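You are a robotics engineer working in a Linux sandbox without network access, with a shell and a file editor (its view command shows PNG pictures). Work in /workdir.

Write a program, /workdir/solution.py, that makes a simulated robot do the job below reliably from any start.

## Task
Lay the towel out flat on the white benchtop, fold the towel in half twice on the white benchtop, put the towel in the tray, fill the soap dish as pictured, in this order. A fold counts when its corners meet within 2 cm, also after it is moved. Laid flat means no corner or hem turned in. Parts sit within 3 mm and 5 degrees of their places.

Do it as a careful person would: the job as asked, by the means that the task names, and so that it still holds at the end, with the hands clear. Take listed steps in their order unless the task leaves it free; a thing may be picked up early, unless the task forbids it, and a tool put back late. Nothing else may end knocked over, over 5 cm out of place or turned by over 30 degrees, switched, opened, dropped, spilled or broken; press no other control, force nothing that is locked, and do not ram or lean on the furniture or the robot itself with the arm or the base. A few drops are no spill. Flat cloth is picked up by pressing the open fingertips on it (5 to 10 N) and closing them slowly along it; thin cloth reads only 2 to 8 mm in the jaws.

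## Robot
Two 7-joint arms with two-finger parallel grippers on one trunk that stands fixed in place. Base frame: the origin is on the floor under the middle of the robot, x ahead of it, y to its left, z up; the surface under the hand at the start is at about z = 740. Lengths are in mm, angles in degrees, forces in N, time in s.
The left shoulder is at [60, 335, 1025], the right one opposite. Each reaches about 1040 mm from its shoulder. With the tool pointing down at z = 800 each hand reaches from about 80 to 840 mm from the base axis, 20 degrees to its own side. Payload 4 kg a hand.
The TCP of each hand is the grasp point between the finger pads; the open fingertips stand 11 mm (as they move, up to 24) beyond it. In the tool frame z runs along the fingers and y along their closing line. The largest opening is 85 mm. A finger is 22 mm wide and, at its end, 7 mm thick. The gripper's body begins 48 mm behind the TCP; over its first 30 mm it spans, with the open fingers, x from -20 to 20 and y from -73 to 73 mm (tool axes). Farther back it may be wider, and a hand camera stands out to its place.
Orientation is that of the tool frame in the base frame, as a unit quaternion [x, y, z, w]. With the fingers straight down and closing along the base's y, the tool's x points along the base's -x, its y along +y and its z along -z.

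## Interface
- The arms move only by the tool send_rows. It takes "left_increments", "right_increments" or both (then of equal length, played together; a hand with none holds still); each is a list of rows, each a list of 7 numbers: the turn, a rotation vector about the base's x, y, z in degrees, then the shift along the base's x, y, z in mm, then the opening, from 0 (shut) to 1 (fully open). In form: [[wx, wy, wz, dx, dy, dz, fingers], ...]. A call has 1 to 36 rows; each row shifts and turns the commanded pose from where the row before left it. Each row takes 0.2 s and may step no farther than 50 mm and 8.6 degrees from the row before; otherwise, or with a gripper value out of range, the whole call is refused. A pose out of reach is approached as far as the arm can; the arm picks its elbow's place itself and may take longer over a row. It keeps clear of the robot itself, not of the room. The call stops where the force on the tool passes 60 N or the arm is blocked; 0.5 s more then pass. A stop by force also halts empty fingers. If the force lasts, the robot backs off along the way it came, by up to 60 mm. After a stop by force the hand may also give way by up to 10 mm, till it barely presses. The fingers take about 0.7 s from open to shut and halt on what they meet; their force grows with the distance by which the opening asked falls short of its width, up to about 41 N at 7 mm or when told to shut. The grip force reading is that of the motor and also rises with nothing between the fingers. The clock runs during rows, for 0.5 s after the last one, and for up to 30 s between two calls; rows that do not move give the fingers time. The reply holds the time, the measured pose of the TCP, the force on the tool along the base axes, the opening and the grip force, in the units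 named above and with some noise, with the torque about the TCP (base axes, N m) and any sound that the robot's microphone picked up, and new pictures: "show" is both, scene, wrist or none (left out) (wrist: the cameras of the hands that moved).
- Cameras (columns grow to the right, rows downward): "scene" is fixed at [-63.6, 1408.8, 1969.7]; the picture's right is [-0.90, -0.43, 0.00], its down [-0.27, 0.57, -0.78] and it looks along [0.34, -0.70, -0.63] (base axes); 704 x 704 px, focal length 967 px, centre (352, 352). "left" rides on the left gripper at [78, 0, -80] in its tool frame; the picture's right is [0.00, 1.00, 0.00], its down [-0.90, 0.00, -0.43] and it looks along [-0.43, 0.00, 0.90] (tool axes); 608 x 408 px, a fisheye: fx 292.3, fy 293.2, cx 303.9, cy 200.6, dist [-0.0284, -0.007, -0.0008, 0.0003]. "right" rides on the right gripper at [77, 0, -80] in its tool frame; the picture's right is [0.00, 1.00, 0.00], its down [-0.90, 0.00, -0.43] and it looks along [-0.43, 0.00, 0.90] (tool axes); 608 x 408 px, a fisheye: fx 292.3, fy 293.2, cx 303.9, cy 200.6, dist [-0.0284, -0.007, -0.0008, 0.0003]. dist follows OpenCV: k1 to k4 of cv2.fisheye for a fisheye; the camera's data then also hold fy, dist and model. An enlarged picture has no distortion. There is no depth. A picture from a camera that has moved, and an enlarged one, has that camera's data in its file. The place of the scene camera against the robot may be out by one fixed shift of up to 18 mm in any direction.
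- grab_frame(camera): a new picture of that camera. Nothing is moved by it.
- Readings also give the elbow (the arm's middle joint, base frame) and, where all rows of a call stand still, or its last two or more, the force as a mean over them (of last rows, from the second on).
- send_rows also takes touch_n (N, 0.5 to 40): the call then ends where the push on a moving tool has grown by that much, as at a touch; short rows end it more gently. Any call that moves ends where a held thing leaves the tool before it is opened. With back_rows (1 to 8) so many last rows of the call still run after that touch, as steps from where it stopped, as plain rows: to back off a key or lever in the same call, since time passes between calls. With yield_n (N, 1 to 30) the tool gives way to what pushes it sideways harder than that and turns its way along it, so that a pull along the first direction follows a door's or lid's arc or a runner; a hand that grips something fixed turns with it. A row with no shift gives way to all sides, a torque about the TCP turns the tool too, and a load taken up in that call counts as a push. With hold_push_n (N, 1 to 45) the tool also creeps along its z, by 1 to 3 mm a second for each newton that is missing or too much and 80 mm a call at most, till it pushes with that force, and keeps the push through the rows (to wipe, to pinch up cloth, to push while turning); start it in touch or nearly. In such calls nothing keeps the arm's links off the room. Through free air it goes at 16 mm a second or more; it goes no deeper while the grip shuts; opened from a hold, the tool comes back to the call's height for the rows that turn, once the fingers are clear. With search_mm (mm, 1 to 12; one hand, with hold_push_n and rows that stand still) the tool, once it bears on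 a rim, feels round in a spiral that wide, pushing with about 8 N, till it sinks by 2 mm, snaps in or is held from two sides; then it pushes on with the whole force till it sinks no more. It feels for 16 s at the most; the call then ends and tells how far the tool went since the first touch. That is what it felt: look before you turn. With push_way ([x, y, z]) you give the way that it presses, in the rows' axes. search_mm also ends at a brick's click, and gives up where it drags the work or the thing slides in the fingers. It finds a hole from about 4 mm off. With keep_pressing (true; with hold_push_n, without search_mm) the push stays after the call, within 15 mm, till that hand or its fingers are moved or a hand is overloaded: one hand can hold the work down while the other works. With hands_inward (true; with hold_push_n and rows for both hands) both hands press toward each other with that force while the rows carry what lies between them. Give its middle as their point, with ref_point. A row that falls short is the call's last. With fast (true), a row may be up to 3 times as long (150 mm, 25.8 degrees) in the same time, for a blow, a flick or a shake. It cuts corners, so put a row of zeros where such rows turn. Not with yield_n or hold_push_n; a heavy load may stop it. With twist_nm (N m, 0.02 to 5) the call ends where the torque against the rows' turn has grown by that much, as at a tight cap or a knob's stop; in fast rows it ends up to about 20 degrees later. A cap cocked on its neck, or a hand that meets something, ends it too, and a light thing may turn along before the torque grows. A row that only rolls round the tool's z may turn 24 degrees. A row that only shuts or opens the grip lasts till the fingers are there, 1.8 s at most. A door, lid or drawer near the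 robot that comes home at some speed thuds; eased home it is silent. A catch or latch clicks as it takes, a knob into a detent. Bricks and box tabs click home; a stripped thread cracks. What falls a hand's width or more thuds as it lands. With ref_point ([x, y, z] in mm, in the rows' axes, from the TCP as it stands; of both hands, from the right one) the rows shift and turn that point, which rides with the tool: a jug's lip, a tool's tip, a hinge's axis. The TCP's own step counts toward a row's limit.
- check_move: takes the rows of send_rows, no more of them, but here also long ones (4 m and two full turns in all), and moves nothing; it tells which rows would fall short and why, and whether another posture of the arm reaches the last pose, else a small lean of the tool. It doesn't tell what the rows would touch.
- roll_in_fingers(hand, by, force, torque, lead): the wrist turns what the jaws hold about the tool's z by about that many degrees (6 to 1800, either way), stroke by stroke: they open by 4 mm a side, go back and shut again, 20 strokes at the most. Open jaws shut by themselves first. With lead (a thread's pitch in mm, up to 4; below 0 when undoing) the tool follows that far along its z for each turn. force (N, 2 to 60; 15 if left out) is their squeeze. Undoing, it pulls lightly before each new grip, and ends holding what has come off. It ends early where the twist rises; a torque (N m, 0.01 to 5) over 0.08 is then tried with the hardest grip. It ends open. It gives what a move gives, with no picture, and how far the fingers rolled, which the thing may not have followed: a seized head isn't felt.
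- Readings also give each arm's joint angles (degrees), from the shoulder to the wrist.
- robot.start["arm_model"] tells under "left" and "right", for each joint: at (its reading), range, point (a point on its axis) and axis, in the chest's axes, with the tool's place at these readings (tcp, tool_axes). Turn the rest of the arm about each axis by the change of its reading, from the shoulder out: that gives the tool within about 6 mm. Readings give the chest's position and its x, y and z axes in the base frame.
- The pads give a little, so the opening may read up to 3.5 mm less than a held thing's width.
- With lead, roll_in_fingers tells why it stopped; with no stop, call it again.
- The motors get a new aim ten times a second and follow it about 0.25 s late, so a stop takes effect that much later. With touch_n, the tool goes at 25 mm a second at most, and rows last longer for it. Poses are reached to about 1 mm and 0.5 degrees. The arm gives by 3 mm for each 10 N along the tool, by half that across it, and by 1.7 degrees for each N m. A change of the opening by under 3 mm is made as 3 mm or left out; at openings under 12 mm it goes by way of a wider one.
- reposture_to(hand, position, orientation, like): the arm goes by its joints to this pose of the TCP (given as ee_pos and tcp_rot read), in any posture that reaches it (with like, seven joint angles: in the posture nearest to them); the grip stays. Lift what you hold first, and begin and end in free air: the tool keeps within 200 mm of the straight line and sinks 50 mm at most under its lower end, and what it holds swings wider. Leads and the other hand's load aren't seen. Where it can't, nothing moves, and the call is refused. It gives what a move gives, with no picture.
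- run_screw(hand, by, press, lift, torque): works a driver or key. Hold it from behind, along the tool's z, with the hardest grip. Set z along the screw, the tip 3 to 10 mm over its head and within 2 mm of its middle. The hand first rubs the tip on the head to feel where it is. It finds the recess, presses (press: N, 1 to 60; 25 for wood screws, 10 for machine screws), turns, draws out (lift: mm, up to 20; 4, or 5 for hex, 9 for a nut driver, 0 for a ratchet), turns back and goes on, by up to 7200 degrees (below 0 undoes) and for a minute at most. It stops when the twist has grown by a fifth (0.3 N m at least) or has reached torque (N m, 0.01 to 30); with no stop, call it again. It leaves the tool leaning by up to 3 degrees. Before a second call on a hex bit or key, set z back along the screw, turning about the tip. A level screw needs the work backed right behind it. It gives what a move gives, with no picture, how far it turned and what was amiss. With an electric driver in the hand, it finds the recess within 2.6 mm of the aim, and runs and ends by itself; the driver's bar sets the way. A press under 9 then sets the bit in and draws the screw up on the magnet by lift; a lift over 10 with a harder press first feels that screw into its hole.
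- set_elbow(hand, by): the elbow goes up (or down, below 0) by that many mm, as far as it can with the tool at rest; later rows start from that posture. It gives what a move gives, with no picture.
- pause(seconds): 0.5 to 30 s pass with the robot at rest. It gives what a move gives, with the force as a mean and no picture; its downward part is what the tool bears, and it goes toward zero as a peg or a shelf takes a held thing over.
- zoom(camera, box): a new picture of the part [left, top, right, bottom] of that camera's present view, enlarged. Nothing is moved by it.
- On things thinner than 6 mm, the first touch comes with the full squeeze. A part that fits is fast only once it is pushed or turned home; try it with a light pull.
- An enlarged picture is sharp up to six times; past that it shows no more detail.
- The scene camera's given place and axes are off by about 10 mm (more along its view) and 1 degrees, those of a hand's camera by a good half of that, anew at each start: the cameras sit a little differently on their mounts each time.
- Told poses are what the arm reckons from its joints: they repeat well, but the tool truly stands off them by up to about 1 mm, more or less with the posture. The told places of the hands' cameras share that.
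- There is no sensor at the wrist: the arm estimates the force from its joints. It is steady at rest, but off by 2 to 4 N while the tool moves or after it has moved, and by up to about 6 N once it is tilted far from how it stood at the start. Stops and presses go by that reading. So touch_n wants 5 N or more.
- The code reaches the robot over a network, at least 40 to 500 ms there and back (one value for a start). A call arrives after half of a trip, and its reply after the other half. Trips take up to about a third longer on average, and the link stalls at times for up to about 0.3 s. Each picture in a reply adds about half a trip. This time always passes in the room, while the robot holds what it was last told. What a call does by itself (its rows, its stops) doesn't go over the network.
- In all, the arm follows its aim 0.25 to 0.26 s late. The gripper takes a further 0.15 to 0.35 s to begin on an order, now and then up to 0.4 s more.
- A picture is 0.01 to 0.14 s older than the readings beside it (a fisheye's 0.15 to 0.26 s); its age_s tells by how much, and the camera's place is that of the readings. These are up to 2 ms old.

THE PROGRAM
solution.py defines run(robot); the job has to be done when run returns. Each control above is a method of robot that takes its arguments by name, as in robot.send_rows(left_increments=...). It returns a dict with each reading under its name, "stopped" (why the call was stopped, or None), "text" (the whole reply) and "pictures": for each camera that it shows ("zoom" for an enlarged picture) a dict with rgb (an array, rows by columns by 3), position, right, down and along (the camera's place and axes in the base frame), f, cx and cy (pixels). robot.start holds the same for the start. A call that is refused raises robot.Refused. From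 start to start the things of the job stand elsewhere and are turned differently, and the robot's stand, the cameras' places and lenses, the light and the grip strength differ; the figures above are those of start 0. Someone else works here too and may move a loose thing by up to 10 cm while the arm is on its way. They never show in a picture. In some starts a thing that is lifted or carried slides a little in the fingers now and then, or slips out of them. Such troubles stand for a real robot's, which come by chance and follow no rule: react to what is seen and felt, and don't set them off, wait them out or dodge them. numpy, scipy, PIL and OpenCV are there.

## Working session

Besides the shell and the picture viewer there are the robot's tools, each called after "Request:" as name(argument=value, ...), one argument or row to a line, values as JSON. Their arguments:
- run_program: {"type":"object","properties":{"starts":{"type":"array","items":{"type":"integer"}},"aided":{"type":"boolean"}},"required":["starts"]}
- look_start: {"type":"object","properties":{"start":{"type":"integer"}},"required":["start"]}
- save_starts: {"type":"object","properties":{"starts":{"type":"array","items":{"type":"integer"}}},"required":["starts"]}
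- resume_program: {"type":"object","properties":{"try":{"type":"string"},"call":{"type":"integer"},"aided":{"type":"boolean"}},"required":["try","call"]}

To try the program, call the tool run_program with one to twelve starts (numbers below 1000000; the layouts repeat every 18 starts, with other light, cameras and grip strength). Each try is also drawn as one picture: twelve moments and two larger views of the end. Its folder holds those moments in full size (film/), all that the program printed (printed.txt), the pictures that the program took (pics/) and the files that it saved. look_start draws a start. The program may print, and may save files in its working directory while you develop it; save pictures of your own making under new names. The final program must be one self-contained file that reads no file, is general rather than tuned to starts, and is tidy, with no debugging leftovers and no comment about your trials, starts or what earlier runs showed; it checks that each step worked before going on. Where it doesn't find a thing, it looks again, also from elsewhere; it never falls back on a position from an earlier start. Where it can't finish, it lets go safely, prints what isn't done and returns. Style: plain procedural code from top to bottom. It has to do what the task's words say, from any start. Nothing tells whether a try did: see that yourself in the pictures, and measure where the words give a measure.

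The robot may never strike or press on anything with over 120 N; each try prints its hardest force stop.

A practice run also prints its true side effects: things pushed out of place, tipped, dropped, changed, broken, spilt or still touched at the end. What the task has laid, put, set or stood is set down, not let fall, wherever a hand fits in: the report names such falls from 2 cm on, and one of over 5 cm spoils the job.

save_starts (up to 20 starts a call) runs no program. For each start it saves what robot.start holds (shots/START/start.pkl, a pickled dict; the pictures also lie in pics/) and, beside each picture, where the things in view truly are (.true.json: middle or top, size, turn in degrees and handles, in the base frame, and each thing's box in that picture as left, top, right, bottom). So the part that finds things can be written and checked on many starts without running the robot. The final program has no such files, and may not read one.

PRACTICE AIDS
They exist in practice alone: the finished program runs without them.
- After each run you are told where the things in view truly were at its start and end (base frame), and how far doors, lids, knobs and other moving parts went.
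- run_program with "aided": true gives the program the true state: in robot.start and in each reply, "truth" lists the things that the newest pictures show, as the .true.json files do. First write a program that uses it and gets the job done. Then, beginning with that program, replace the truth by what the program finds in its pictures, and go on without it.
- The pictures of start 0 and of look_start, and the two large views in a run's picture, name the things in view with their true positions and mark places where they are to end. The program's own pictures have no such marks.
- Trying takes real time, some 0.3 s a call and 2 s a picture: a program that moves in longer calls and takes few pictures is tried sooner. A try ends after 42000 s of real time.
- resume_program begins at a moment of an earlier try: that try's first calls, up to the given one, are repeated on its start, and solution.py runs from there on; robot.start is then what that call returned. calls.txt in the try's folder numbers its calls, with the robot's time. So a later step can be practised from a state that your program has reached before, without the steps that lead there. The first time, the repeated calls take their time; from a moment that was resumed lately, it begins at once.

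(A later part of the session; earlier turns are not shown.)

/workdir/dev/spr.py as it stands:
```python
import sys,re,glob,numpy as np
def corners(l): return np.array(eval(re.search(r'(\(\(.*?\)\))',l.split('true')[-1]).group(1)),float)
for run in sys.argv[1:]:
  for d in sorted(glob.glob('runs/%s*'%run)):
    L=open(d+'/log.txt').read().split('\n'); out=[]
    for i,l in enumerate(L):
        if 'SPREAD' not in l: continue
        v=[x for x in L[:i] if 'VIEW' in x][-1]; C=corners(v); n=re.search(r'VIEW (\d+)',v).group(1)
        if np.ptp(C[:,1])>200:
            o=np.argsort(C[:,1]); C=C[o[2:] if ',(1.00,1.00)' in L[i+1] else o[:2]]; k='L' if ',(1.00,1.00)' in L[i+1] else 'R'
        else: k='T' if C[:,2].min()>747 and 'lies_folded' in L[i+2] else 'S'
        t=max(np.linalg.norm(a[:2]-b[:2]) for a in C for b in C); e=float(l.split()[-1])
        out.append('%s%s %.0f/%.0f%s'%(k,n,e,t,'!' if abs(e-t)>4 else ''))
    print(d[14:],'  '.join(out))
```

```bash
cd /workdir; cat src/a_vision.py
```

```text
"""Lay the towel flat, fold it twice, put it in the tray, then fill the soap dish.

Lengths are in mm and angles in degrees, in the base frame. A "tip" is the lowest point of
the shut fingers. The right hand's camera does the measuring; the left one checks the tray.
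"""
from contextlib import suppress

import cv2
import numpy as np
from scipy.optimize import least_squares
from scipy.spatial.transform import Rotation

BENCH = 740.0
SHORT, LONG, DIAGONAL = 300.0, 400.0, 500.0
PINCH, INSET = 36.0, 14.0  # The opening for pinching a corner, and how far inside the hem.
# A pinched hem turns over as it lands, so the fingers stop short of where it is to lie.
SHORT_OF = {'first': {'left': 32.5, 'right': 27.5}, 'second': {'left': 42.0, 'right': 36.0}}
SHEAR = 5.5  # The first fold is laid this far aside: the outer layer of the second has the longer way round.
LEAD = {'left': 0.0, 'right': 8.0}  # How far a wrist leans the way of the second fold by its end.
MEET = 20.0  # How far apart the corners of a fold may lie.
STAGGER = 9.5  # How far the first fold's layers may be off, since the second one hides them.
ROUNDS = 50
DOWN = [0, 0, -1]
HANDS = ('left', 'right')
SIDE = {'left': 1, 'right': -1}
SHOULDER = {'left': np.array([60.0, 335, 1025]), 'right': np.array([60.0, -335, 1025])}
# Of each part: radius and height of the rim that it shows from above, its tint against the bench,
# the width that is gripped, how far the jaws squeeze it and how high their tips stand on it,
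# how far it enters the dish's mouth before it is let go, and how high its foot sits in the dish.
PARTS = {
    'soap': dict(radius=24.0, height=16, rim=15.0, tint=(0.36, 1.05), grip=48, squeeze=4, hold=7.0, enters=7.0, seat=27),
    'grid': dict(radius=29.0, height=12, rim=12.0, tint=(0.27, 0.42), grip=58, squeeze=4, hold=5.5, enters=5.5, seat=5),
    'loofah': dict(radius=27.2, height=10, rim=8.0, tint=(0.0, 0.16), grip=49, squeeze=7, hold=2.5, enters=3.5, seat=17),
    'dish': dict(radius=35.0, height=50, rim=50.0, tint=(-0.55, -0.05), grip=70, squeeze=5, hold=25.0),
    'lid': dict(radius=35.0, height=29, rim=8.0, tint=(-0.55, -0.05), grip=20, squeeze=6, hold=16.0, enters=5.0, seat=45),
}
FILLING = ('grid', 'loofah', 'soap', 'lid')

# What the program knows: the robot, its last reply, the openings asked, the camera's correction.
S = {}


class Mishap(Exception):
    """A move or a grip went wrong; the step may be tried again."""


class GiveUp(Exception):
    """A step cannot be finished."""


# ---------------------------------------------------------------- geometry

def vec(*values):
    return np.array(values, float)


def length(v):
    return float(np.linalg.norm(v))


def unit(v):
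    return np.asarray(v, float) / max(length(v), 1e-9)


def heading(v):
    return float(np.degrees(np.arctan2(v[1], v[0])))


def along(angle):
    return vec(np.cos(np.radians(angle)), np.sin(np.radians(angle)))


def across(v):
    return vec(-v[1], v[0])


def wrap(angle, period=360):
    return (angle + period / 2) % period - period / 2


# ---------------------------------------------------------------- pictures

def project(picture, points, mount=None):
    """Pixels of base-frame points; mount is the camera's shift and turn in the tool frame."""
    mount = S['mount'][picture['hand']] if mount is None else mount
    tool = picture['tool']
    axes = np.array([picture['right'], picture['down'], picture['along']], float)
    axes = Rotation.from_rotvec(tool.apply(mount[3:]), degrees=True).apply(axes)
    rays = (np.asarray(points, float) - picture['position'] - tool.apply(mount[:3])) @ axes.T
    x, y, z = np.moveaxis(rays, -1, 0)
    if 'dist' in picture:
        radius = np.hypot(x, y) + 1e-9
        theta = np.arctan2(radius, z)
        scale = theta * (1 + sum(k * theta ** (2 * i + 2) for i, k in enumerate(picture['dist']))) / radius
    else:
        scale = 1 / np.maximum(z, 1e-3)
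    return np.stack([picture['cx'] + picture['f'] * scale * x,
                     picture['cy'] + picture.get('fy', picture['f']) * scale * y], -1)


def sample(picture, points):
    """Redness, yellowness (both against the bench) and brightness at a grid of points; nan if unseen."""
    pixels = project(picture, points).astype(np.float32)
    rgb = cv2.remap(picture['rgb'].astype(np.float32), pixels[..., 0], pixels[..., 1], cv2.INTER_LINEAR,
                    borderValue=(np.nan,) * 3)
    red, green, blue = np.moveaxis(np.log(rgb + 10), -1, 0)
    white = S['white'][picture['hand']]
    return np.stack([red - green - white[0], green - blue - white[1], green], -1).astype(np.float32)


def plan_view(picture, low, high, height, step):
    """The picture seen from above on a level plane: rows run along x, columns along y."""
    x, y = np.meshgrid(np.arange(low[0], high[0], step), np.arange(low[1], high[1], step), indexing='ij')
    return sample(picture, np.stack([x, y, np.full_like(x, BENCH + height, float)], -1))


def learn_white(picture, low, high):
    """Take the colour of the bench, which fills most of this box, as white for the picture's camera."""
    S['white'][picture['hand']] += np.nanmedian(plan_view(picture, low, high, 0, 4.0)[..., :2], axis=(0, 1))


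def slopes(view, blur):
    smooth = cv2.GaussianBlur(view, (0, 0), blur) * np.float32([1.5, 1.5, 1])
    return [np.nan_to_num(np.gradient(smooth, axis=k)) for k in (0, 1)]


def biggest_outline(mask, low, step):
    """Outline of the mask's biggest patch as base-frame points, or None."""
    mask = cv2.morphologyEx(mask.astype(np.uint8), cv2.MORPH_OPEN, np.ones((3, 3), np.uint8))
    outlines = cv2.findContours(mask, cv2.RETR_EXTERNAL, cv2.CHAIN_APPROX_NONE)[0]
    if not outlines:
        return None
    return (max(outlines, key=cv2.contourArea)[:, 0, ::-1] * step + np.asarray(low)).astype(np.float32)


def cloth_mask(view):
    return (view[..., 0] > 0.21) & (view[..., 1] < 0.36 * view[..., 0] + 0.02) & (view[..., 1] > -0.08)


def wood_mask(view):
    return (view[..., 0] > 0.12) & (view[..., 1] > 0.36 * view[..., 0] + 0.02)


def ring_fit(view, radius, step):
    """For each place, the share of a circle round it that runs along an edge."""
    gx, gy = slopes(view, 1.0)
    power = (gx ** 2 + gy ** 2).sum(-1)
    power = 0.6 * power + 0.4 * cv2.dilate(power, np.ones((7, 7), np.uint8)) + 0.008 ** 2
    reach = int(radius / step) + 4
    x, y = np.mgrid[-reach:reach + 1, -reach:reach + 1]
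    ring = np.exp(-0.5 * (np.hypot(x, y) - radius / step) ** 2)
    ring /= ring.sum()
    angle = 2 * np.arctan2(y, x)
    return (cv2.filter2D((gx ** 2 - gy ** 2).sum(-1) / power, -1, ring * np.cos(angle))
            + cv2.filter2D(2 * (gx * gy).sum(-1) / power, -1, ring * np.sin(angle)))


def disc_mean(image, radius, hole):
    reach = int(radius)
    x, y = np.mgrid[-reach:reach + 1, -reach:reach + 1]
    disc = ((hole <= np.hypot(x, y)) & (np.hypot(x, y) <= radius)).astype(np.float32)
    return cv2.filter2D(np.nan_to_num(image), -1, disc / disc.sum())


def spot_part(picture, name, low, high, step, lift=0.0, taken=()):
    """The likeliest place of a part within a box, and how well it fits there (up to about 1)."""
    part = PARTS[name]
    low, high = np.asarray(low) - 45, np.asarray(high) + 45
    view = plan_view(picture, low, high, part['rim'] + lift, step)
    fit = ring_fit(view, part['radius'], step)
    if name == 'dish':
        fit = 0.55 * (fit + ring_fit(view, part['radius'] - 4.5, step))
    if name == 'lid':
        fit = 0.75 * fit + 0.35 * ring_fit(plan_view(picture, low, high, 28 + lift, step), 10, step)
    tint = disc_mean(view[..., :2], (part['radius'] - 1) / step, 30 / step if name == 'dish' else 0)
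    own = vec(*part['tint'])
    share = tint @ own / (own @ own)
    off = np.abs(tint @ across(unit(own)))
    weakest = 0.15 if name in ('dish', 'lid') else 0.45
    fit = fit * np.clip(share / weakest, 0, 1) * np.clip(3.2 - share, 0, 1)
    fit = fit * np.clip(2 - off / (0.05 + 0.22 * length(own)), 0, 1)
    for place in taken:
        cv2.circle(fit, tuple(int(i) for i in ((place - low) / step)[::-1]), int(40 / step), 0, -1)
    margin = int(45 / step)
    fit = fit[margin:-margin, margin:-margin]
    best = np.unravel_index(fit.argmax(), fit.shape)
    return low + (np.array(best) + margin) * step, float(fit[best])


def fit_rim(picture, name, centre, lift=0.0):
    """The middle of a part to a fraction of a mm, from its outline along 90 spokes."""
    part = PARTS[name]
    spokes = np.array([along(a) for a in range(0, 360, 4)])
    soft = name == 'loofah'
    terms = np.c_[spokes, np.ones(90), soft * np.array([along(2 * a) for a in range(0, 360, 4)])]
    for width in (4.0, 3.0) if soft else (3.0, 1.5):
        radii = part['radius'] + np.arange(-width, width + 0.01, 0.1)
        wall_seen = spokes @ (picture['position'][:2] - centre) > part['radius']
        heights = BENCH + lift + np.where(wall_seen & (name != 'dish'), 1, part['rim'])
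        points = np.zeros((len(spokes), len(radii), 3))
        points[..., :2] = centre + spokes[:, None] * radii[:, None]
        points[..., 2] = heights[:, None]
        view = cv2.GaussianBlur(sample(picture, points), (0, 0), 2.5, sigmaY=0.7)
        weights = (0, 1, 0) if name == 'soap' else (1.5, 1.5, 1)
        edges = np.nan_to_num(np.linalg.norm(np.gradient(view, axis=1) * weights, axis=-1))
        found = radii[edges.argmax(1)] - part['radius']
        fit = least_squares(lambda p: terms @ p - found, np.zeros(5), loss='cauchy', f_scale=0.25 + 0.25 * soft)
        centre = centre + fit.x[:2]
    return centre, float(np.mean(np.abs(fit.fun) < 0.6 + 0.4 * soft))


def spot_in_fingers(picture, name, foot):
    """Where along the pads a held part sits, going by its two free sides, and how well they show (up to 1)."""
    part, way = PARTS[name], unit(picture['tool'].apply([1, 0, 0])[:2])
    slides, fit = np.arange(-13, 13.1, 0.25), 1
    for side, height in ((1, 1), (-1, part['rim'])):
        arc = np.array([side * part['radius'] * along(heading(way) + angle) for angle in range(-44, 45, 4)])
        points = np.full((len(arc), len(slides), 3), BENCH + foot[2] + height)
        points[..., :2] = foot[:2] + arc[:, None] + slides[:, None] * way
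        view = cv2.GaussianBlur(sample(picture, points), (0, 0), 3.0, sigmaY=0.7)
        edges = np.nan_to_num(np.linalg.norm(np.gradient(view, axis=1) * (1.5, 1.5, 1), axis=-1))
        fit = fit * np.sqrt(np.tanh(edges / 0.02).mean(0))
    return foot[:2] + way * slides[fit.argmax()], float(fit.max())


def first_line(view, start, least):
    """Going down from row start, the first row along which a straight edge crosses most of the view."""
    slope = cv2.blur(slopes(view, 0.8)[0], (31, 1))
    crest = np.linalg.norm(slope - cv2.blur(slope, (1, 15)), axis=-1)
    share = np.clip(crest / 0.012, 0, 1).mean(1)
    hits = [row for row in range(min(start, len(share) - 1), 6, -1) if share[row] > least]
    if not hits:
        return None
    return hits[0] - 6 + int(np.linalg.norm(slope, axis=-1).mean(1)[hits[0] - 6:hits[0] + 1].argmax())


def find_tray(picture, low, high):
    """Middle of the tray and heading of its long side, or None."""
    view = cv2.blur(plan_view(picture, low, high, 24, 2.0), (3, 3))
    wood = cv2.morphologyEx(wood_mask(view).astype(np.uint8), cv2.MORPH_OPEN, np.ones((5, 5), np.uint8))
    outline = biggest_outline(cv2.morphologyEx(wood, cv2.MORPH_CLOSE, np.ones((9, 9), np.uint8)), low, 2.0)
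    if outline is None:
        return None
    centre, size, angle = cv2.minAreaRect(outline)
    if not (205 < min(size) < 255 and 255 < max(size) < 305):
        return None
    return vec(*centre), wrap(angle + (90 if size[1] > size[0] else 0), 180)


def fit_mount(sights, guess):
    """The camera's shift and turn on the hand that make all sights of the soap agree."""
    def misses(p):
        soap = vec(p[6], p[7], BENCH + 8)
        errors = [(project(picture, soap, p[:6]) - pixel) * length(soap - picture['position']) / picture['f'] / 0.3
                  for picture, pixel in sights]
        return np.r_[np.ravel(errors), p[:3] / 5, p[3:6] / 0.5]
    fit = least_squares(misses, np.r_[np.zeros(6), guess])
    return fit.x[:6], 0.3 * float(np.abs(fit.fun[:-6]).max())


def fit_leg(points):
    """A straight line through points that run away from a corner: its middle, way and worst miss."""
    middle = points.mean(0)
    way = np.linalg.svd(points - middle)[2][0]
    way = way * np.sign(way @ (points[-1] - points[0]))
    return middle, way, float(np.abs((points - middle) @ across(way)).max())


def find_corners(outline, creases, low):
    """Tips of the outline. 'sure' tells how much each looks like a bare corner of the towel."""
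    steps = np.r_[0, np.cumsum(np.linalg.norm(np.diff(outline, axis=0), axis=1))]
    line = np.stack([np.interp(np.arange(steps[-1]), steps, outline[:, k]) for k in (0, 1)], -1)
    line = sum(np.roll(line, k, 0) for k in range(-2, 3)) / 5
    back, ahead = np.roll(line, 18, 0) - line, np.roll(line, -18, 0) - line
    angles = np.abs(wrap(np.degrees(np.arctan2(*back.T[::-1]) - np.arctan2(*ahead.T[::-1]))))
    corners = []
    for i in np.argsort(angles):
        if angles[i] > 130 and corners:
            break
        if angles[i] > angles.take(range(i - 20, i + 21), mode='wrap').min():
            continue
        if cv2.pointPolygonTest(outline, tuple(map(float, line[i] + (back[i] + ahead[i]) / 2)), False) < 0:
            continue
        legs = [fit_leg(line.take(i + sign * np.arange(7, 42), 0, mode='wrap')) for sign in (1, -1)]
        (p, u, miss_u), (q, v, miss_v) = legs
        angle = np.degrees(np.arccos(np.clip(u @ v, -1, 1)))
        point = p + u * ((q - p) @ across(v)) / (u @ across(v)) if 50 < angle < 130 else line[i]
        wedge = np.array([line[i] + a * u + b * v for a in range(7, 48, 2) for b in range(7, 48, 2) if min(a, b) < 36])
        cells = np.clip((wedge - low).astype(int), 0, np.array(creases.shape) - 1)
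        flaws = vec((angle - 90) / 16, max(miss_u, miss_v) / 3.5, length(point - line[i]) / 8,
                    np.percentile(creases[cells[:, 0], cells[:, 1]], 97) / 0.07)
        corners.append(dict(point=point if length(point - line[i]) < 6 else line[i], legs=(u, v),
                            inward=unit(u + v), sure=float(np.exp(-flaws @ flaws)),
                            square=abs(angle - 90) < 24 and length(point - line[i]) < 7))
    return corners


def edge_share(towel, a, b):
    """How much of the way from a to b runs along a visible edge: a hem that nothing lies over."""
    way = unit(b - a)
    points = a + np.linspace(40, 290, 64)[:, None, None] * way + np.arange(-14, 15)[:, None] * across(way)
    cells = np.clip((points - towel['low']).astype(int), 0, np.array(towel['edges'].shape) - 1)
    return float(np.clip(towel['edges'][cells[..., 0], cells[..., 1]].max(1) / 0.04, 0, 1).mean())


def fit_rectangle(outline):
    """The outline's bounding rectangle: middle, way of its long side, size, and its widest gap to the cloth."""
    box = cv2.boxPoints(cv2.minAreaRect(outline)).astype(float)
    sides = sorted((box[1] - box[0], box[2] - box[1]), key=length)
    rim = [box[k] + (box[k - 1] - box[k]) * t for k in range(4) for t in np.arange(0, 1, 0.05)]
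    gap = max(-cv2.pointPolygonTest(outline, tuple(map(float, p)), True) for p in rim)
    return dict(middle=box.mean(0), way=unit(sides[1]), size=vec(length(sides[0]), length(sides[1])), gap=gap)


def filled(outline, low, shape):
    return cv2.fillPoly(np.zeros(shape, np.uint8), [(outline - low)[:, ::-1].astype(np.int32)], 1)


def sharp_slopes(light, blur):
    """Slopes of the brightness, without its soft shading."""
    return np.stack(np.gradient(cv2.GaussianBlur(light, (0, 0), 1.0) - cv2.GaussianBlur(light, (0, 0), blur)), -1)


def hem_depth(towel):
    """How far inside the towel's outline a hem or a sharp crease still shows."""
    depth = cv2.distanceTransform(filled(towel['outline'], towel['low'], towel['light'].shape), cv2.DIST_L2, 5)
    lines = np.linalg.norm(sharp_slopes(towel['light'], 3.0), axis=-1)
    shown = depth[lines > max(0.033, 4.2 * np.median(lines[depth > 10]))]
    return float(np.sort(np.r_[np.zeros(60), shown])[-60])


def layer_ends(towel, corner, u, v):
    """Where the layers are seen to end at a corner whose sides run out along u and v.

    The outer layers show as tips of the outline, the top one as the innermost pair of edges that brighten inward.
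    """
    distances = np.linalg.norm(towel['outline'] - corner, axis=1)
    near = towel['outline'][distances < max(45, distances.min() + 1)]
    tips = [near[(near @ way).argmax()] for way in (2.5 * u + v, u + v, u + 2.5 * v)]
    inside = filled(towel['outline'], towel['low'], towel['light'].shape)
    rim = 0.07 * np.stack(np.gradient(cv2.GaussianBlur(inside.astype(np.float32), (0, 0), 1.0)), -1)
    edges = np.where(cv2.erode(inside, np.ones((7, 7), np.uint8))[..., None], sharp_slopes(towel['light'], 4.0), rim)
    places = np.array([tips[1] - a * u - b * v for a in range(-8, 36) for b in range(-8, 36)])

    def edge_from_places(way, inward):
        cells = (places[:, None] + np.arange(3, 40, 2)[:, None] * way - towel['low']).astype(np.float32)
        return np.clip(cv2.remap(edges, cells[..., 1], cells[..., 0], cv2.INTER_LINEAR) @ inward, -0.012, 0.019).mean(1)

    fit = np.min([np.max([edge_from_places(slant * b - a, -b) for slant in np.linspace(-0.36, 0.36, 13)], 0)
                  for a, b in ((u, v), (v, u))], 0)
    top = min(places[fit >= min(0.012, fit.max())], key=lambda place: place @ (u + v)) + 2 * (u + v)
    return np.array(tips + [top])
```

```bash
cd /workdir; cat src/c_parts.py; cat dev/x1.py; cat dev/dbg.py
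```

```text
# ---------------------------------------------------------------- the soap dish's parts

def tray_outline():
    middle, bearing = S['tray']
    u = along(bearing)
    return np.float32([middle + 138 * a * u + 113 * b * across(u) for a, b in ((1, 1), (1, -1), (-1, -1), (-1, 1))])


def depth_in(outline, point):
    """How far a point lies inside an outline; below zero outside it."""
    return cv2.pointPolygonTest(outline, tuple(map(float, point)), True)


def room_at(place, without):
    """Distance from a place to the nearest other part, or to the towel."""
    gaps = [length(place - other) - PARTS[name]['radius'] for name, other in S['parts'].items() if name != without]
    return min(gaps + [-depth_in(S['towel'], place)])


def best_grip(name, places):
    """The yaw and turn that reach all these places and leave the fingers and the camera most room."""
    def merit(yaw, turn):
        fingers = turn.apply([0, 0, 1])
        if not all(within_reach('right', vec(*place, BENCH + z), fingers) for place in places for z in (30, 120)):
            return -1000
        out = PARTS[name]['grip'] / 2 + 14
        room = min(room_at(place + sign * out * along(yaw + 90), name) for place in places for sign in (1, -1))
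        camera = max(place[0] - 100 * along(yaw)[0] for place in places) - S['edge']
        return min(room, 28) - 0.2 * max(0, camera - 380) - 57 * length(fingers[:2]) - abs(yaw - 180) / 100

    return max(((yaw, hand_pose('right', (*place, height), yaw, level=True)[1]) for yaw in range(75, 286, 15)
                for place in places for height in (0, 110)), key=lambda choice: merit(*choice))


def hover_camera(place, yaw, height, width):
    """Hold the right camera straight over a place and take the whole view."""
    travel({'right': (vec(*(place + 78 * along(yaw)), height), yaw, vec(0, 0), width, False)}, clear=95)
    return photo()


def measure(whole, name, guess):
    """The exact middle of a part that should lie near guess, or None."""
    picture = close_up(whole, guess, PARTS[name]['rim'], 80)
    place, fit = spot_part(picture, name, guess - 35, guess + 35, 0.7)
    if fit < (0.15 if name == 'loofah' else 0.3):
        return None
    place, share = fit_rim(picture, name, place)
    return place if share > 0.5 else None


def pick_part(name, goal):
    """Grip a part by its top, with a yaw that also suits the goal. Gives that yaw."""
    part = PARTS[name]
    yaw, turn = best_grip(name, [S['parts'][name], goal])
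    wide = min(part['grip'] + 16, 85)
    place = measure(hover_camera(S['parts'][name], yaw, 110, wide), name, S['parts'][name])
    if place is None:
        raise Mishap(f'the {name} is not where it was')
    S['parts'][name] = place
    fingers = turn.apply([0, 0, finger_reach(part['grip'])])
    position = vec(*place, BENCH + part['hold']) - fingers
    move({'right': [(position + [0, 0, 95], turn, wide), (position + [0, 0, 56 - part['hold']], turn, wide)]})
    if move({'right': [(position, turn, wide)]}, step=5, touch_n=10):
        raise Mishap(f'the fingers met something beside the {name}')
    grip(['right'], part['grip'] - part['squeeze'], rest=2)
    S['held'], S['foot'] = name, vec(*place, BENCH) - pose('right')[0]
    check_part()
    return yaw


def check_part():
    """A part keeps the jaws wider than asked for as long as it is between them."""
    if S['reply']['stopped']:
        grip(['right'], S['asked']['right'], rows=2, rest=3, touch_n=30)
    if width_of('right') < S['asked']['right'] + 1.0:
        name, S['held'] = S['held'], None
        raise Mishap(f'the {name} is not in the fingers')


def foot_of_part():
    """Where the middle of the held part's foot is, with its height over the bench."""
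    return pose('right')[0] + S['foot'] - [0, 0, BENCH]


def clearance(name, start, goal):
    """How high a part must be lifted to pass what lies between two places."""
    path = np.linspace(start, goal, 40)
    heights = [PARTS[other]['height'] + 12 for other, place in S['parts'].items() if other != name
               and np.linalg.norm(path - place, axis=1).min() < PARTS[name]['radius'] + PARTS[other]['radius'] + 16]
    on_towel = max(depth_in(S['towel'], point) for point in path[8:]) > -45
    return max(heights + [85 if on_towel else 14])


def carry_part(goal, lift):
    """Take the held part's foot over a place, at this height above the bench."""
    foot = foot_of_part()
    top = max(foot[2], lift)
    path = (vec(*foot[:2], top), vec(*goal, top), vec(*goal, lift))
    try:
        move({'right': [(pose('right')[0] + point - foot, None, None) for point in path]}, step=25)
    finally:
        check_part()


def find_in_hand():
    """See where the held part really sits in the fingers; it may have slid. The loofah is squeezed out of round."""
    name, foot = S['held'], foot_of_part()
    picture = close_up(photo(), foot[:2], foot[2] + PARTS[name]['rim'], 80)
    place, fit = spot_in_fingers(picture, name, foot)
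    if fit < 0.35:
        raise Mishap(f'the {name} is not seen in the fingers')
    if name != 'loofah':
        place = fit_rim(picture, name, place, foot[2])[0]
    S['foot'][:2] += place - foot[:2]


def let_go_of_part():
    S['held'] = None
    grip(['right'], min(85, width_of('right') + 14), rows=2, rest=2)
    shift(['right'], vec(0, 0, max(0, 100 - tip_of('right')[2])), step=30)


def put_part_down(goal, lift):
    """Carry the held part to a place on the bench, lower it until it stands, and let go."""
    carry_part(goal, lift)
    for _ in range(2):
        if foot_of_part()[2] > 3:
            shift(['right'], vec(0, 0, -foot_of_part()[2]), step=5, touch_n=8)
    if foot_of_part()[2] > 20:
        check_part()
        raise Mishap(f"something lies where the {S['held']} was to go")
    S['parts'][S['held']] = goal
    let_go_of_part()


def move_part(name, goal):
    pick_part(name, goal)
    put_part_down(goal, clearance(name, S['parts'][name], goal))


def empty_hand():
    """After a mishap: a part that is still held is set down where there is room."""
    for tries in range(3):
        with suppress(Mishap):
            if S['held']:
                put_part_down(free_place(S['held'], S['right end'] + 450, foot_of_part()[:2] - 70 * tries), 90)
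            else:
                let_go_of_part()
            return


def free_place(name, leftmost, near):
    """A roomy place on the bench for a part, no further left than leftmost."""
    places = [vec(x, y) for x in np.arange(S['edge'] + 45, S['edge'] + 311, 8)
              for y in np.arange(S['right end'] + 42, max(leftmost, S['right end'] + 43), 8)
              if length((x, y) - SHOULDER['right'][:2]) < 675
              and (name == 'dish' or length((x, y) - S['dish home']) > 60)]
    places = sorted(places, key=lambda p: min(room_at(p, name), 65) - 0.01 * length(p - near) - 0.03 * p[1])
    return max(places[::-1][:200], key=lambda p: min(room_at(p, name), 65) - 0.1 * clearance(name, near, p))


def put_dish_back():
    home = S['dish home']
    for _ in range(5):
        find_parts()
        goal = max((home + r * along(a) for r in (0, 15, 30) for a in range(0, 360, 30)),
                   key=lambda p: min(room_at(p, 'dish'), 55))
        if length(S['parts']['dish'] - home) < 40 or room_at(goal, 'dish') < 42:
            return
        try:
            move_part('dish', goal)
        except Mishap:
            empty_hand()


def make_room():
    """Move parts that lie where the towel is to be spread to the right end of the bench."""
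    limit = max(min(S['left end'] - 555, folding_place()[1] - 305), S['right end'] + 80)
    limits = {name: limit - 35 * (name == 'dish') for name in PARTS}
    for _ in range(12):
        inside = [name for name, place in S['parts'].items()
                  if place[1] > limits[name] + 8 and place[0] < S['edge'] + 410]
        if not inside:
            return
        name = 'dish' if 'dish' in inside else min(inside, key=lambda n: S['parts'][n][1])
        try:
            move_part(name, free_place(name, limits[name], S['parts'][name]))
            if len(inside) == 1:
                find_parts()
        except Mishap:
            empty_hand()
            find_parts()
    raise GiveUp('no room could be made for the towel')


def insert_part(name):
    """Carry a part to the dish, lower it into the mouth and let go."""
    part, dish = PARTS[name], S['parts']['dish']
    yaw = pick_part(name, dish)
    rim = PARTS['dish']['rim']
    carry_part(dish + 78 * along(yaw), rim + 30)
    dish = measure(photo(), 'dish', dish)
    if dish is None:
        raise Mishap('the dish is not where it was')
    S['parts']['dish'] = dish
    find_in_hand()
    position = vec(*dish, BENCH + rim) - S['foot']
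    move({'right': [(position + [0, 0, 25], None, None), (position + [0, 0, 5], None, None)]}, step=25)
    move({'right': [(position + [0, 0, 3], None, None)]})
    shift(['right'], vec(0, 0, -part['enters'] - 6), step=2, touch_n=7)
    if position[2] - pose('right')[0][2] < part['enters'] - 2.5:
        raise Mishap(f'the {name} did not go into the dish')
    if name == 'lid':
        shift(['right'], vec(0, 0, 0), rows=5, hold_push_n=12)
    else:
        shift(['right'], vec(0, 0, max(1.5, rim + 0.5 - tip_of('right')[2])))
    let_go_of_part()


def sits_in_dish(name):
    """Whether the part is seen in its seat: by its rim round the dish's middle, and the grid by its slats."""
    dish = S['parts']['dish']
    picture = close_up(hover_camera(dish, 180, 130, 85), dish, 50, 70)
    dish, fit = spot_part(picture, 'lid' if name == 'lid' else 'dish', dish - 12, dish + 12, 0.7,
                          PARTS['lid']['seat'] * (name == 'lid'))
    if name == 'lid':
        return fit > 0.42 and length(dish - S['parts']['dish']) < 8
    patch = np.nan_to_num(plan_view(picture, dish - 16, dish + 16, 17, 0.5))
    slats = np.median(np.abs(cv2.GaussianBlur(patch[..., 2], (0, 0), 2) - cv2.GaussianBlur(patch[..., 2], (0, 0), 6.3)))
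    if name == 'grid':
        return fit > 0.2 and slats > 0.024 and np.median(patch[..., 1]) > 0.025
    return slats < 0.024 and spot_part(picture, name, dish - 8, dish + 8, 0.7, PARTS[name]['seat'])[1] > 0.42


def fit_part(name):
    for _ in range(6):
        try:
            insert_part(name)
        except Mishap:
            empty_hand()
        if sits_in_dish(name):
            S['fitted'].append(name)
            del S['parts'][name]
            return
        find_parts()
    raise GiveUp(f'the {name} could not be put in')
for n in ['fold_lengthwise', 'fold_across', 'put_in_tray', 'slide_towel', 'fetch_towel']: spy(n, 2)
for n in ['corners_meet', 'sits_in_dish', 'lies_folded_in_tray', 'layer_left_behind']: spy(n)
for n in ['scoop_stack', 'turn_over']: spy(n, False, True)
_dh, _lb, _un, _away = drop_hem, layer_left_behind, untangle, put_towel_away
_to, _cs = turn_over, layer_ends
def turn_over(*a):
    _to(*a); snap('landed', 70)
def layer_ends(*a):
    r = _cs(*a); log('SPREAD', (np.ptp(r @ a[3]), np.ptp(r @ a[2])), max(length(p - q) for p in r for q in r)); return r
def layer_left_behind(*a):
    cv2.imwrite('lift%d.jpg' % SNAP[0], photo(None, 'left')['rgb'][..., ::-1]); snap('up', 70); return _lb(*a)
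def untangle(*a):
    if S['reply']['clock'] > 1400: raise GiveUp('time')
    _un(*a)
def put_towel_away():
    try: _away()
    except GiveUp as e: log('GAVE UP', repr(e)); print('towel:', e)
real_run, real_room = run, make_room
def make_room():
    log('ready', S['edge'], S['right end'], S['left end'], S['parts'], S['tray'], S['white'], S['mount']); real_room(); log('room', S['parts'])
def run(robot):
    ID[0] = 's%d' % layout(robot)
    try: real_run(Spy(robot))
    except Exception: log(traceback.format_exc()); raise
    log('END', {n: t.get('centre', t.get('middle', t.get('top'))) for n, t in TRUTH.items() if n in NM.values()})
_tip, _lg = tray_in_picture, let_go_of_part
def tray_in_picture():
    r = _tip(); log('TRAYPIC', 'none' if r is S['tray'] else (r[0] - S['tray'][0], r[1] - S['tray'][1])); return r
def let_go_of_part():
    log('LETGO', S['held'], hands(), foot_of_part() if S['held'] else ''); _lg()
spy('draw_back', 2)
spy('spot_in_fingers')


# ======== dev harness
import pickle, traceback, functools
LOG = open('log.txt', 'w'); JL = open('joints.txt', 'w')
NM = {'soap': 'round soap', 'grid': 'drain grid', 'loofah': 'loofah pad', 'dish': 'soap dish', 'lid': 'dish lid'}
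def fmt(v):
    if isinstance(v, dict): return '{' + ' '.join('%s:%s' % (k, fmt(x)) for k, x in v.items() if k not in ('rgb', 'outline', 'corners', 'legs', 'flaws', 'edges', 'low', 'light')) + '}' if 'rgb' not in v else 'pic'
    if isinstance(v, np.ndarray) and v.size > 12: return 'arr'
    if isinstance(v, (list, tuple, np.ndarray)): return '(' + ','.join(fmt(x) for x in v) + ')'
    if isinstance(v, (float, np.floating)): return '%.2f' % v if abs(v) < 3 else '%.1f' % v if abs(v) < 100 else '%.0f' % v
    if isinstance(v, Rotation): return 'R'
    return str(v)
def log(*a):
    LOG.write('%6.1f #%d ' % (S.get('reply', {}).get('clock', 0), CALLS[0]) + ' '.join(x if isinstance(x, str) else fmt(x) for x in a) + '\n'); LOG.flush()
ID = ['']; TRUTH = {}; CALLS = [0]; VIEWS = [0]
class Spy:
    def __init__(self, robot): self.r = robot; self.start = robot.start; self.Refused = robot.Refused; self.see(robot.start)
    def see(self, r):
        for t in r.get('truth', []) or []: TRUTH[t['name']] = t
    def __getattr__(self, n):
        f = getattr(self.r, n)
        def g(**k):
            r = f(**k); self.see(r)
            if n != 'grab_frame': CALLS[0] += 1
            if 'left_joint angles' in r: JL.write('%d %s %s %s\n' % (CALLS[0], n, fmt(r['left_joint angles']), fmt(r['right_joint angles']))); JL.flush()
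            if r.get('stopped') and 'touch_n' not in k: log('STOP', r['stopped'])
            return r
        return g
def hands():
    r = S['reply']
    return ' '.join('%s%s w%.1f F%s' % (h[0].upper(), fmt(tip_of(h)), width_of(h), fmt([int(x) for x in r[h + '_ft_force']])) for h in HANDS)
def spy(name, show_args=True, show_hands=False):
    f = globals()[name]
    def g(*a, **k):
        if show_args == 2: log('>', name, a)
        try: r = f(*a, **k)
        except Exception as e:
            if not getattr(e, 'seen', 0): log('!!', name, repr(e), hands(), S['reply']['left_joint angles'], S['reply']['right_joint angles']); e.seen = 1
            raise
        if show_args != 2: log(name, a if show_args else '', '->', r, hands() if show_hands else '')
        return r
    globals()[name] = g
def towel_hook():
    f = globals()['see_towel']
    def g(*a, **k):
        t = f(*a, **k); view, low = S['view']; T = TRUTH.get('towel', {})
        G = np.nan_to_num(view); im = np.exp(np.stack([G[..., 2] - G[..., 1], G[..., 2], G[..., 2] + G[..., 0]], -1)) - 10
        im = im.clip(0, 255).astype(np.uint8)[::-1, ::-1].copy(); H, W = im.shape[:2]
        px = lambda p: (int(W - 1 - (p[1] - low[1])), int(H - 1 - (p[0] - low[0])))
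        for i, c in enumerate(T.get('own_corners', [])): cv2.circle(im, px(c), 4, (255, 0, 0), 1); cv2.putText(im, 'c%d' % i + (' z%d' % (c[2] - 740) if c[2] > 745 else ''), (px(c)[0] + 6, px(c)[1] + 22), 0, .55, (255, 0, 0), 2)
        for c in t['corners']: cv2.putText(im, '%.2f' % c['sure'], (px(c['point'])[0] + 6, px(c['point'])[1] - 6), 0, .6, (0, 110, 0), 2)
        cv2.putText(im, '%s v%d t%d %s gap%.0f' % (ID[0], VIEWS[0], S['reply']['clock'], fmt(t['size']), t['gap']), (150, 25), 0, .8, (0, 0, 255), 2)
        cv2.imwrite('v%02d.jpg' % VIEWS[0], im[30:, 130:-100] if 0 else im[:, 130:-100])
        pickle.dump(dict(view=view.astype(np.float16), low=low, truth=T, left=tip_of('left'), holds=holds_cloth('left'), edge=S['edge'], tray=S['tray']), open('v%02d.pkl' % VIEWS[0], 'wb'))
        log('VIEW', VIEWS[0], 'size', t['size'], 'gap', cv2.contourArea(t['outline']) / np.prod(t['size']), 'true', T.get('own_corners'), T.get('lies_open'), 'hem', hem_depth(t), [(c['point'], c['sure']) for c in t['corners'] if c['sure'] > .1]); VIEWS[0] += 1
        return t
    globals()['see_towel'] = g
towel_hook()
for n in ['pinch', 'lay_by_two', 'is_flat']: spy(n, True, True)
for n in ['measure', 'fit_mount']: spy(n, n == 'measure')
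for n in ['move_part', 'insert_part', 'spread', 'untangle', 'draw_out', 'put_towel_down', 'release', 'unwind']: spy(n, 2)
for n in ['pick_part', 'find_in_hand', 'put_part_down']: spy(n, True, True)
spy('carry', False, True)
def layout(robot):
    p = np.array(robot.start['left_ee_pos'][:2])
    T = {t['name']: t for t in robot.start.get('truth', [])}
    if 'towel' not in T: return -1
    return {573:0, 638:1, 572:2, 570:3, 469:4, 444:5, 628:6, 538:7, 627:8, 532:9, 585:10, 555:11, 452:12, 513:13, 500:14, 554:15, 355:16, 511:17}.get(int(T['towel']['centre'][0]), -1)
SNAP = [0]
def snap(tag, half=85):
    sc = S.get('scene') or S.setdefault('scene', S['robot'].grab_frame(camera='scene')['pictures']['scene']); hs = [h for h in HANDS if S['asked'][h] < 60] or ['left']
    p = np.mean([tip_of(h) for h in hs], 0); p[2] = BENCH + p[2] / 2 + 20
    r = np.array([sc['right'], sc['down'], sc['along']]) @ (p - sc['position']); c = np.clip(352 + sc['f'] * r[:2] / r[2], half, 704 - half)
    im = S['robot'].zoom(camera='scene', box=[int(c[0] - half), int(c[1] - half), int(c[0] + half), int(c[1] + half)])['pictures']['zoom']['rgb']
    im = cv2.resize(im[..., ::-1], (500, 500), interpolation=cv2.INTER_AREA); cv2.putText(im, '%s %d %s' % (ID[0], SNAP[0], tag), (5, 25), 0, .9, (0, 0, 255), 2)
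    cv2.imwrite('s%02d.jpg' % SNAP[0], im); T = TRUTH.get('towel', {}); log('SNAP', SNAP[0], tag, T.get('own_corners'), T.get('lies_open'), hands(), S['reply']['left_joint angles'], S['reply']['right_joint angles']); SNAP[0] += 1
def snap_after(name):
    f = globals()[name]
    def g(*a, **k):
        r = f(*a, **k)
        if S.get('snap'): snap(name)
        return r
    globals()[name] = g
```

```bash
cd /workdir; grep -n "VIEW 18 " -A45 runs/050_start23/log.txt | cut -c1-420
```

```text
154: 627.3 #242 VIEW 18 size (296,401) gap 0.97 true ((231,70.0,743),(224,-318,743),(501,-326,743),(521,67.0,743)) 0.98 hem 4.0 (((225,-318),0.36),((501,-326),0.76),((518,69.7),0.77),((230,70.2),0.27))
155- 627.3 #242 TRAYPIC ((-1.32,-3.4),0.00)
156- 627.3 #242 is_flat ({middle:(371,-125) way:(0.02,1.00) size:(296,401) gap:14.9}) -> True L(330,580,340) w85.2 F(0,-1,0) R(342,-126,322) w85.2 F(-1,0,2)
157- 627.3 #242 > fold_lengthwise ({middle:(371,-125) way:(0.02,1.00) size:(296,401) gap:14.9})
158- 640.9 #246 !! pinch Mishap('the right hand does not hold the towel') L(253,50.3,2.01) w5.2 F(-3,0,12) R(251,-300,5.6) w0.0 F(0,0,7) (41.1,36.0,-19.3,126,32.0,21.8,6.0) (-13.8,73.9,-83.8,144,73.5,86.4,-39.1)
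159- 640.9 #246 > put_towel_down ()
160- 643.7 #247 > unwind (right)
161- 652.1 #249 > release ((left))
162- 656.9 #251 > unwind (left)
163- 666.6 #255 VIEW 19 size (297,402) gap 0.97 true ((233,71.0,743),(218,-318,743),(501,-326,743),(521,67.0,743)) 0.99 hem 4.2 (((226,-318),0.25),((501,-326),0.75),((231,75.0),0.77),((518,69.7),0.76))
164- 666.6 #255 TRAYPIC ((-1.37,-2.43),-0.21)
165- 666.6 #255 is_flat ({middle:(370,-125) way:(0.04,1.00) size:(297,402) gap:12.5}) -> False L(330,580,340) w85.2 F(0,0,0) R(342,-127,323) w84.8 F(1,1,0)
166- 666.6 #255 > spread ({left:{point:(518,69.7) inward:(-0.69,-0.72) sure:0.76 square:True} right:{point:(501,-326) inward:(-0.68,0.73) sure:0.75 square:True}},{left:(518,69.7) right:(501,-326)})
167- 666.6 #255 > unwind (right)
168- 682.9 #261 pinch ({left:((506,44.8),184,36.0,(1.02,-15.0)) right:((490,-300),175,36.0,(1.37,14.9))},25) -> None L(510,31.1,5.1) w8.5 F(0,2,11) R(492,-284,4.2) w3.6 F(0,1,10)
169- 686.4 #262 carry  -> False L(390,21.7,332) w6.0 F(2,0,0) R(391,-278,335) w3.2 F(0,0,0)
170- 692.3 #264 carry  -> False L(120,40.5,316) w6.0 F(0,0,-1) R(122,-293,317) w3.6 F(0,1,2)
171- 697.0 #265 carry  -> False L(523,37.5,11.8) w6.0 F(1,-2,1) R(522,-294,9.8) w3.6 F(0,1,1)
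172- 697.0 #265 lay_by_two (286,(1.00,0.00),355,340) -> 332 L(523,37.5,11.8) w6.0 F(1,-2,1) R(522,-294,9.8) w3.6 F(0,1,1)
173- 697.0 #265 > release ((left,right),1)
174- 706.9 #270 VIEW 20 size (305,399) gap 0.95 true ((252,66.0,743),(244,-331,743),(535,-326,745),(539,58.0,743)) 0.97 hem 3.0 (((541,-327),0.13),((538,60.1),0.74),((244,-331),0.85),((251,68.5),0.82))
175- 706.9 #270 TRAYPIC ((-1.25,-2.10),0.00)
176- 706.9 #270 is_flat ({middle:(385,-132) way:(0.00,1.00) size:(305,399) gap:16.7}) -> True L(329,580,340) w85.2 F(1,0,0) R(342,-128,323) w84.8 F(0,0,0)
177- 706.9 #270 > fold_lengthwise ({middle:(385,-132) way:(0.00,1.00) size:(305,399) gap:16.7})
178- 711.8 #271 !! pinch Mishap('the left hand did not get there: out of reach') L(263,51.4,54.3) w31.6 F(1,0,0) R(257,-314,75.6) w30.8 F(-1,1,1) (24.7,33.5,-39.9,122,36.4,36.5,-0.70) (-13.4,15.3,-35.8,145,33.7,29.7,38.5)
179- 711.8 #271 > put_towel_down ()
180- 713.0 #272 > unwind (right)
181- 719.0 #275 > unwind (left)
182- 727.5 #279 VIEW 21 size (305,399) gap 0.95 true ((252,66.0,743),(244,-331,743),(535,-326,745),(539,58.0,743)) 0.97 hem 4.0 (((540,-327),0.18),((244,-331),0.87),((538,60.0),0.76),((250,68.5),0.82))
183- 727.5 #279 TRAYPIC ((-1.47,-1.77),-0.18)
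184- 727.5 #279 is_flat ({middle:(385,-132) way:(0.00,1.00) size:(305,399) gap:16.3}) -> True L(330,580,340) w85.2 F(1,0,0) R(342,-127,323) w85.2 F(0,0,0)
185- 727.5 #279 > fold_lengthwise ({middle:(385,-132) way:(0.00,1.00) size:(305,399) gap:16.3})
186- 727.5 #279 > unwind (right)
187- 737.3 #282 !! pinch Mishap('the left hand did not get there: out of reach') L(262,50.7,54.4) w30.8 F(0,0,2) R(258,-313,67.2) w30.8 F(-2,0,1) (23.0,34.2,-42.4,123,38.6,37.0,-2.70) (-33.3,30.9,-68.5,145,56.5,43.6,8.0)
188- 737.3 #282 > put_towel_down ()
189- 738.9 #283 > unwind (right)
190- 747.7 #286 > unwind (left)
191- 756.2 #290 VIEW 22 size (305,399) gap 0.94 true ((252,66.0,743),(244,-331,743),(535,-326,745),(539,58.0,743)) 0.97 hem 4.0 (((541,-326),0.17),((539,60.2),0.68),((244,-332),0.88),((250,68.1),0.85))
192- 756.2 #290 TRAYPIC ((-1.05,-2.30),-0.14)
193- 756.2 #290 is_flat ({middle:(385,-132) way:(0.00,1.00) size:(305,399) gap:16.6}) -> True L(330,580,340) w85.2 F(1,0,0) R(341,-127,323) w85.2 F(0,0,0)
194- 756.2 #290 > fold_lengthwise ({middle:(385,-132) way:(0.00,1.00) size:(305,399) gap:16.6})
195- 756.2 #290 > unwind (right)
196- 766.1 #293 !! pinch Mishap('the left hand did not get there: out of reach') L(262,50.7,54.7) w30.4 F(2,0,0) R(256,-314,67.2) w31.6 F(-1,1,1) (22.7,34.6,-43.1,122,38.6,38.0,-2.40) (-34.9,32.8,-71.1,145,57.2,45.7,6.7)
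197- 766.1 #293 > put_towel_down ()
198- 767.7 #294 > unwind (right)
199- 776.7 #297 > unwind (left)
```

```bash
cd /workdir; python dev/story.py 050 2>&1 | grep -v "out of reach; v[2-5][0-9]\[30" | cut -c240-900 | grep -v '^$' | head -60; python dev/spr.py 050
```

```text
12[160x199 f0.94 MAX6 -3,3,z29 -6,-3,z14 -1,0,z9] v13(0.25) m i !!grid is not in fingers; NOTSEEN i i i i
AY v12[155x204 f0.97 MAX10 -7,6,z31 -7,-4,z14 -1,0,z9] v13(0.26) i i i i
AY v14[162x207 f0.94 MAX9 -7,-1,z34 -8,-5,z15 -6,0,z9] v15(0.26) v16(0.26) FETCH BACK v17(0.29) U v18(0.50) v19(0.57) S v20(0.98) 
0.26) TRAY v29[157x209 f0.93 MAX13 -5,-9,z22 0,-13,z14 2,-5,z9] v30(0.26) m i i i i
) !!left hand does not hold towel; v14(0.22) U !!left hand does not hold towel; v15(0.21) U v16(0.28) v17(0.35) v18(0.35) v19(0.60) S v20(0.67) U v21(0.55) v22(0.43) S v23(0.79) U v24(0.70) v25(0.56) S v26(0.98) 
S v39(0.78) U v40(0.51) v41(0.33) S v42(0.90) S v43(0.98) 
TRAY v40[161x206 f0.94 MAX11 -7,9,z34 -6,-1,z16 2,5,z8] v41(0.26) m i !!grid is not in fingers; NOTSEEN i i i i
2x208 f0.92 MAX6 -4,5,z30 -6,0,z14 0,2,z9] v13(0.26) m i i i i
 v14[151x211 f0.90 MAX16 -7,5,z31 -4,-11,z19 3,3,z11] v15(0.26) v16(0.26) FETCH BACK v17(0.22) U v18(0.14) BACK v19(0.32) U v20(0.43) v21(0.53) S v22(0.98) 
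14 2,3,z8] v30(0.26) TRAY v31[161x203 f0.92 MAX15 -7,7,z35 -11,-5,z14 2,3,z8] v32(0.27) m i i i i
 5,-3,z9] v13(0.26) TRAY v14[156x208 f0.94 MAX11 -4,0,z33 0,-11,z13 5,-3,z9] v15(0.26) m i i i i
) TRAY v12[157x210 f0.95 MAX13 -2,-11,z24 -3,-13,z13 0,-2,z9] v13(0.26) m i i i i
[160x206 f0.93 MAX13 -7,7,z31 -6,-5,z16 3,5,z7] v13(0.26) v14(0.26) FETCH BACK v15(0.19) U v16(0.18) BACK v17(0.21) U v18(0.17) BACK v19(0.21) U v20(0.23) v21(0.39) v22(0.38) v23(0.44) S v24(0.91) S v25(0.99) 
3(0.26) TRAY v34[159x210 f0.93 MAX11 -4,-2,z24 -4,-10,z12 4,-2,z9] v35(0.26) m i i i i
(0.26) TRAY v16[159x211 f0.93 MAX13 -5,-4,z24 -5,-13,z14 0,-1,z9] v17(0.26) m i i i i
19 L6 13/14  R7 6/2!  S9 8/8  S11 9/7  T13 4/8!
20 L6 12/11  R7 4/2  S9 12/9  S11 12/10  T13 15/13
23 L6 20/19
24 L8 18/17  R9 9/7  S11 12/9  S13 9/9  T15 22/18  L23 13/15  R24 4/4  S26 9/13  S28 8/13!  T30 13/13
27 L7 8/6  R8 7/6  S10 20/15!  S12 21/16!  L29 12/14  R30 4/6  L46 12/14  R47 6/5  S49 20/20
28 L6 15/13  L14 18/16  R15 12/9  L22 17/16  L34 17/12!  R35 9/6  S37 15/11!  S39 14/11  T41 13/13
29 L6 17/15  R7 3/4  S9 9/7  S11 9/6  T13 13/13
30 L8 8/6  R9 5/3  S11 18/15  S13 19/16  T15 22/19  L25 11/10  R26 5/3  S28 15/15  S30 17/15  T32 17/17
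31 L8 16/13  R9 5/4  S11 15/12  S13 14/12  T15 14/13
33 L6 17/15  R7 4/2  S9 4/14!  S11 4/13!  T13 15/13
34 L6 10/11  R7 7/5  S9 17/13!  S11 16/13  T13 18/15  L28 15/14  R29 5/1  S31 11/11  S33 14/11  T35 10/9
35 L10 15/12  R11 8/3!  S13 14/14  S15 10/14  T17 14/14
```

```bash
cd /workdir; for d in runs/04[6-9]_start* runs/050_start*; do s=${d##*start}; echo -n "$((s%18)) "; grep -m1 " ready " $d/log.txt | awk '{print $4,$5,$6}'; done | sort -n -u -k1,1; grep -n "VIEW 3 " -A14 runs/050_start23/log.txt | cut -c1-420
```

```text
0 376 -464 200
1 424 -616 92.2
2 326 -562 116
3 376 -566 94.1
4 272 -514 185
5 226 -566 126
6 374 -514 165
7 378 -468 254
8 376 -466 195
9 374 -414 287
10 322 -464 207
11 322 -464 210
12 324 -564 87.3
13 1 15 0 1 4 8 11 15 0 374 -464 200
14 270 -614 150
15 326 -414 298
16 224 -464 205
17 324 -564 94.2
45: 198.9 #84 VIEW 3 size (305,400) gap 0.94 true ((535,74.0,743),(541,-311,743),(250,-315,743),(249,82.0,748)) 0.98 hem 4.0 (((250,-315),0.92),((545,-311),0.48),((245,86.1),0.72),((534,71.0),0.20))
46- 198.9 #84 TRAYPIC ((-0.82,-2.49),-0.18)
47- 198.9 #84 is_flat ({middle:(388,-113) way:(0.01,-1.00) size:(305,400) gap:15.2}) -> True L(330,580,340) w85.2 F(0,0,0) R(342,-127,322) w85.2 F(-1,2,2)
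48- 198.9 #84 > fold_lengthwise ({middle:(388,-113) way:(0.01,-1.00) size:(305,400) gap:15.2})
49- 210.8 #88 pinch ({left:((258,68.5),91.6,31,(11.5,0.32)) right:((262,-297),272,31,(11.5,0.32))},20,None) -> None L(270,67.4,2.84) w4.0 F(-1,0,14) R(275,-296,3.5) w4.4 F(-5,0,10)
50- 215.6 #90 turn_over  -> None L(502,45.3,17.7) w4.0 F(0,0,0) R(517,-297,18.6) w4.4 F(0,-1,1)
51- 215.6 #91 SNAP 0 landed ((538,76.0,743),(551,-310,743),(516,-314,753),(501,62.0,756)) 0.50 L(502,45.3,17.7) w4.0 F(0,0,0) R(517,-297,18.6) w4.4 F(0,-1,1) (12.7,52.3,-35.3,88.0,35.9,51.3,28.3) (-36.0,83.5,-92.8,102,83.3,91.3,25.1)
52- 225.4 #95 > unwind (right)
53- 237.0 #99 VIEW 4 size (161,405) gap 0.88 true ((538,77.0,743),(551,-310,743),(551,-304,755),(537,58.0,757)) 0.51 hem 16.0 (((555,-309),0.53),((392,86.1),0.49),((405,-322),0.74),((539,77.0),0.33))
54- 237.0 #99 TRAYPIC ((-1.07,-2.04),0.00)
55- 237.0 #99 > slide_towel ({left:(461,24.3) right:(472,-255)},{left:(392,47.6) right:(392,-232)},(-0.04,1.00),-2.20)
56- 237.0 #99 > unwind (right)
57- 261.0 #109 VIEW 5 size (157,402) gap 0.92 true ((469,98.0,743),(469,-290,743),(469,-285,754),(468,79.0,756)) 0.50 hem 19.0 (((470,-289),0.81),((321,110),0.32),((469,97.7),0.60),((322,-295),0.79))
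58- 261.0 #109 TRAYPIC ((-1.11,-3.4),-0.42)
59- 263.8 #111 VIEW 6 size (159,400) gap 0.92 true ((469,98.0,743),(469,-290,743),(469,-285,754),(468,79.0,756)) 0.50 hem 22.0 (((470,-293),0.86),((469,97.3),0.30),((321,100),0.90),((325,-299),0.62))
```

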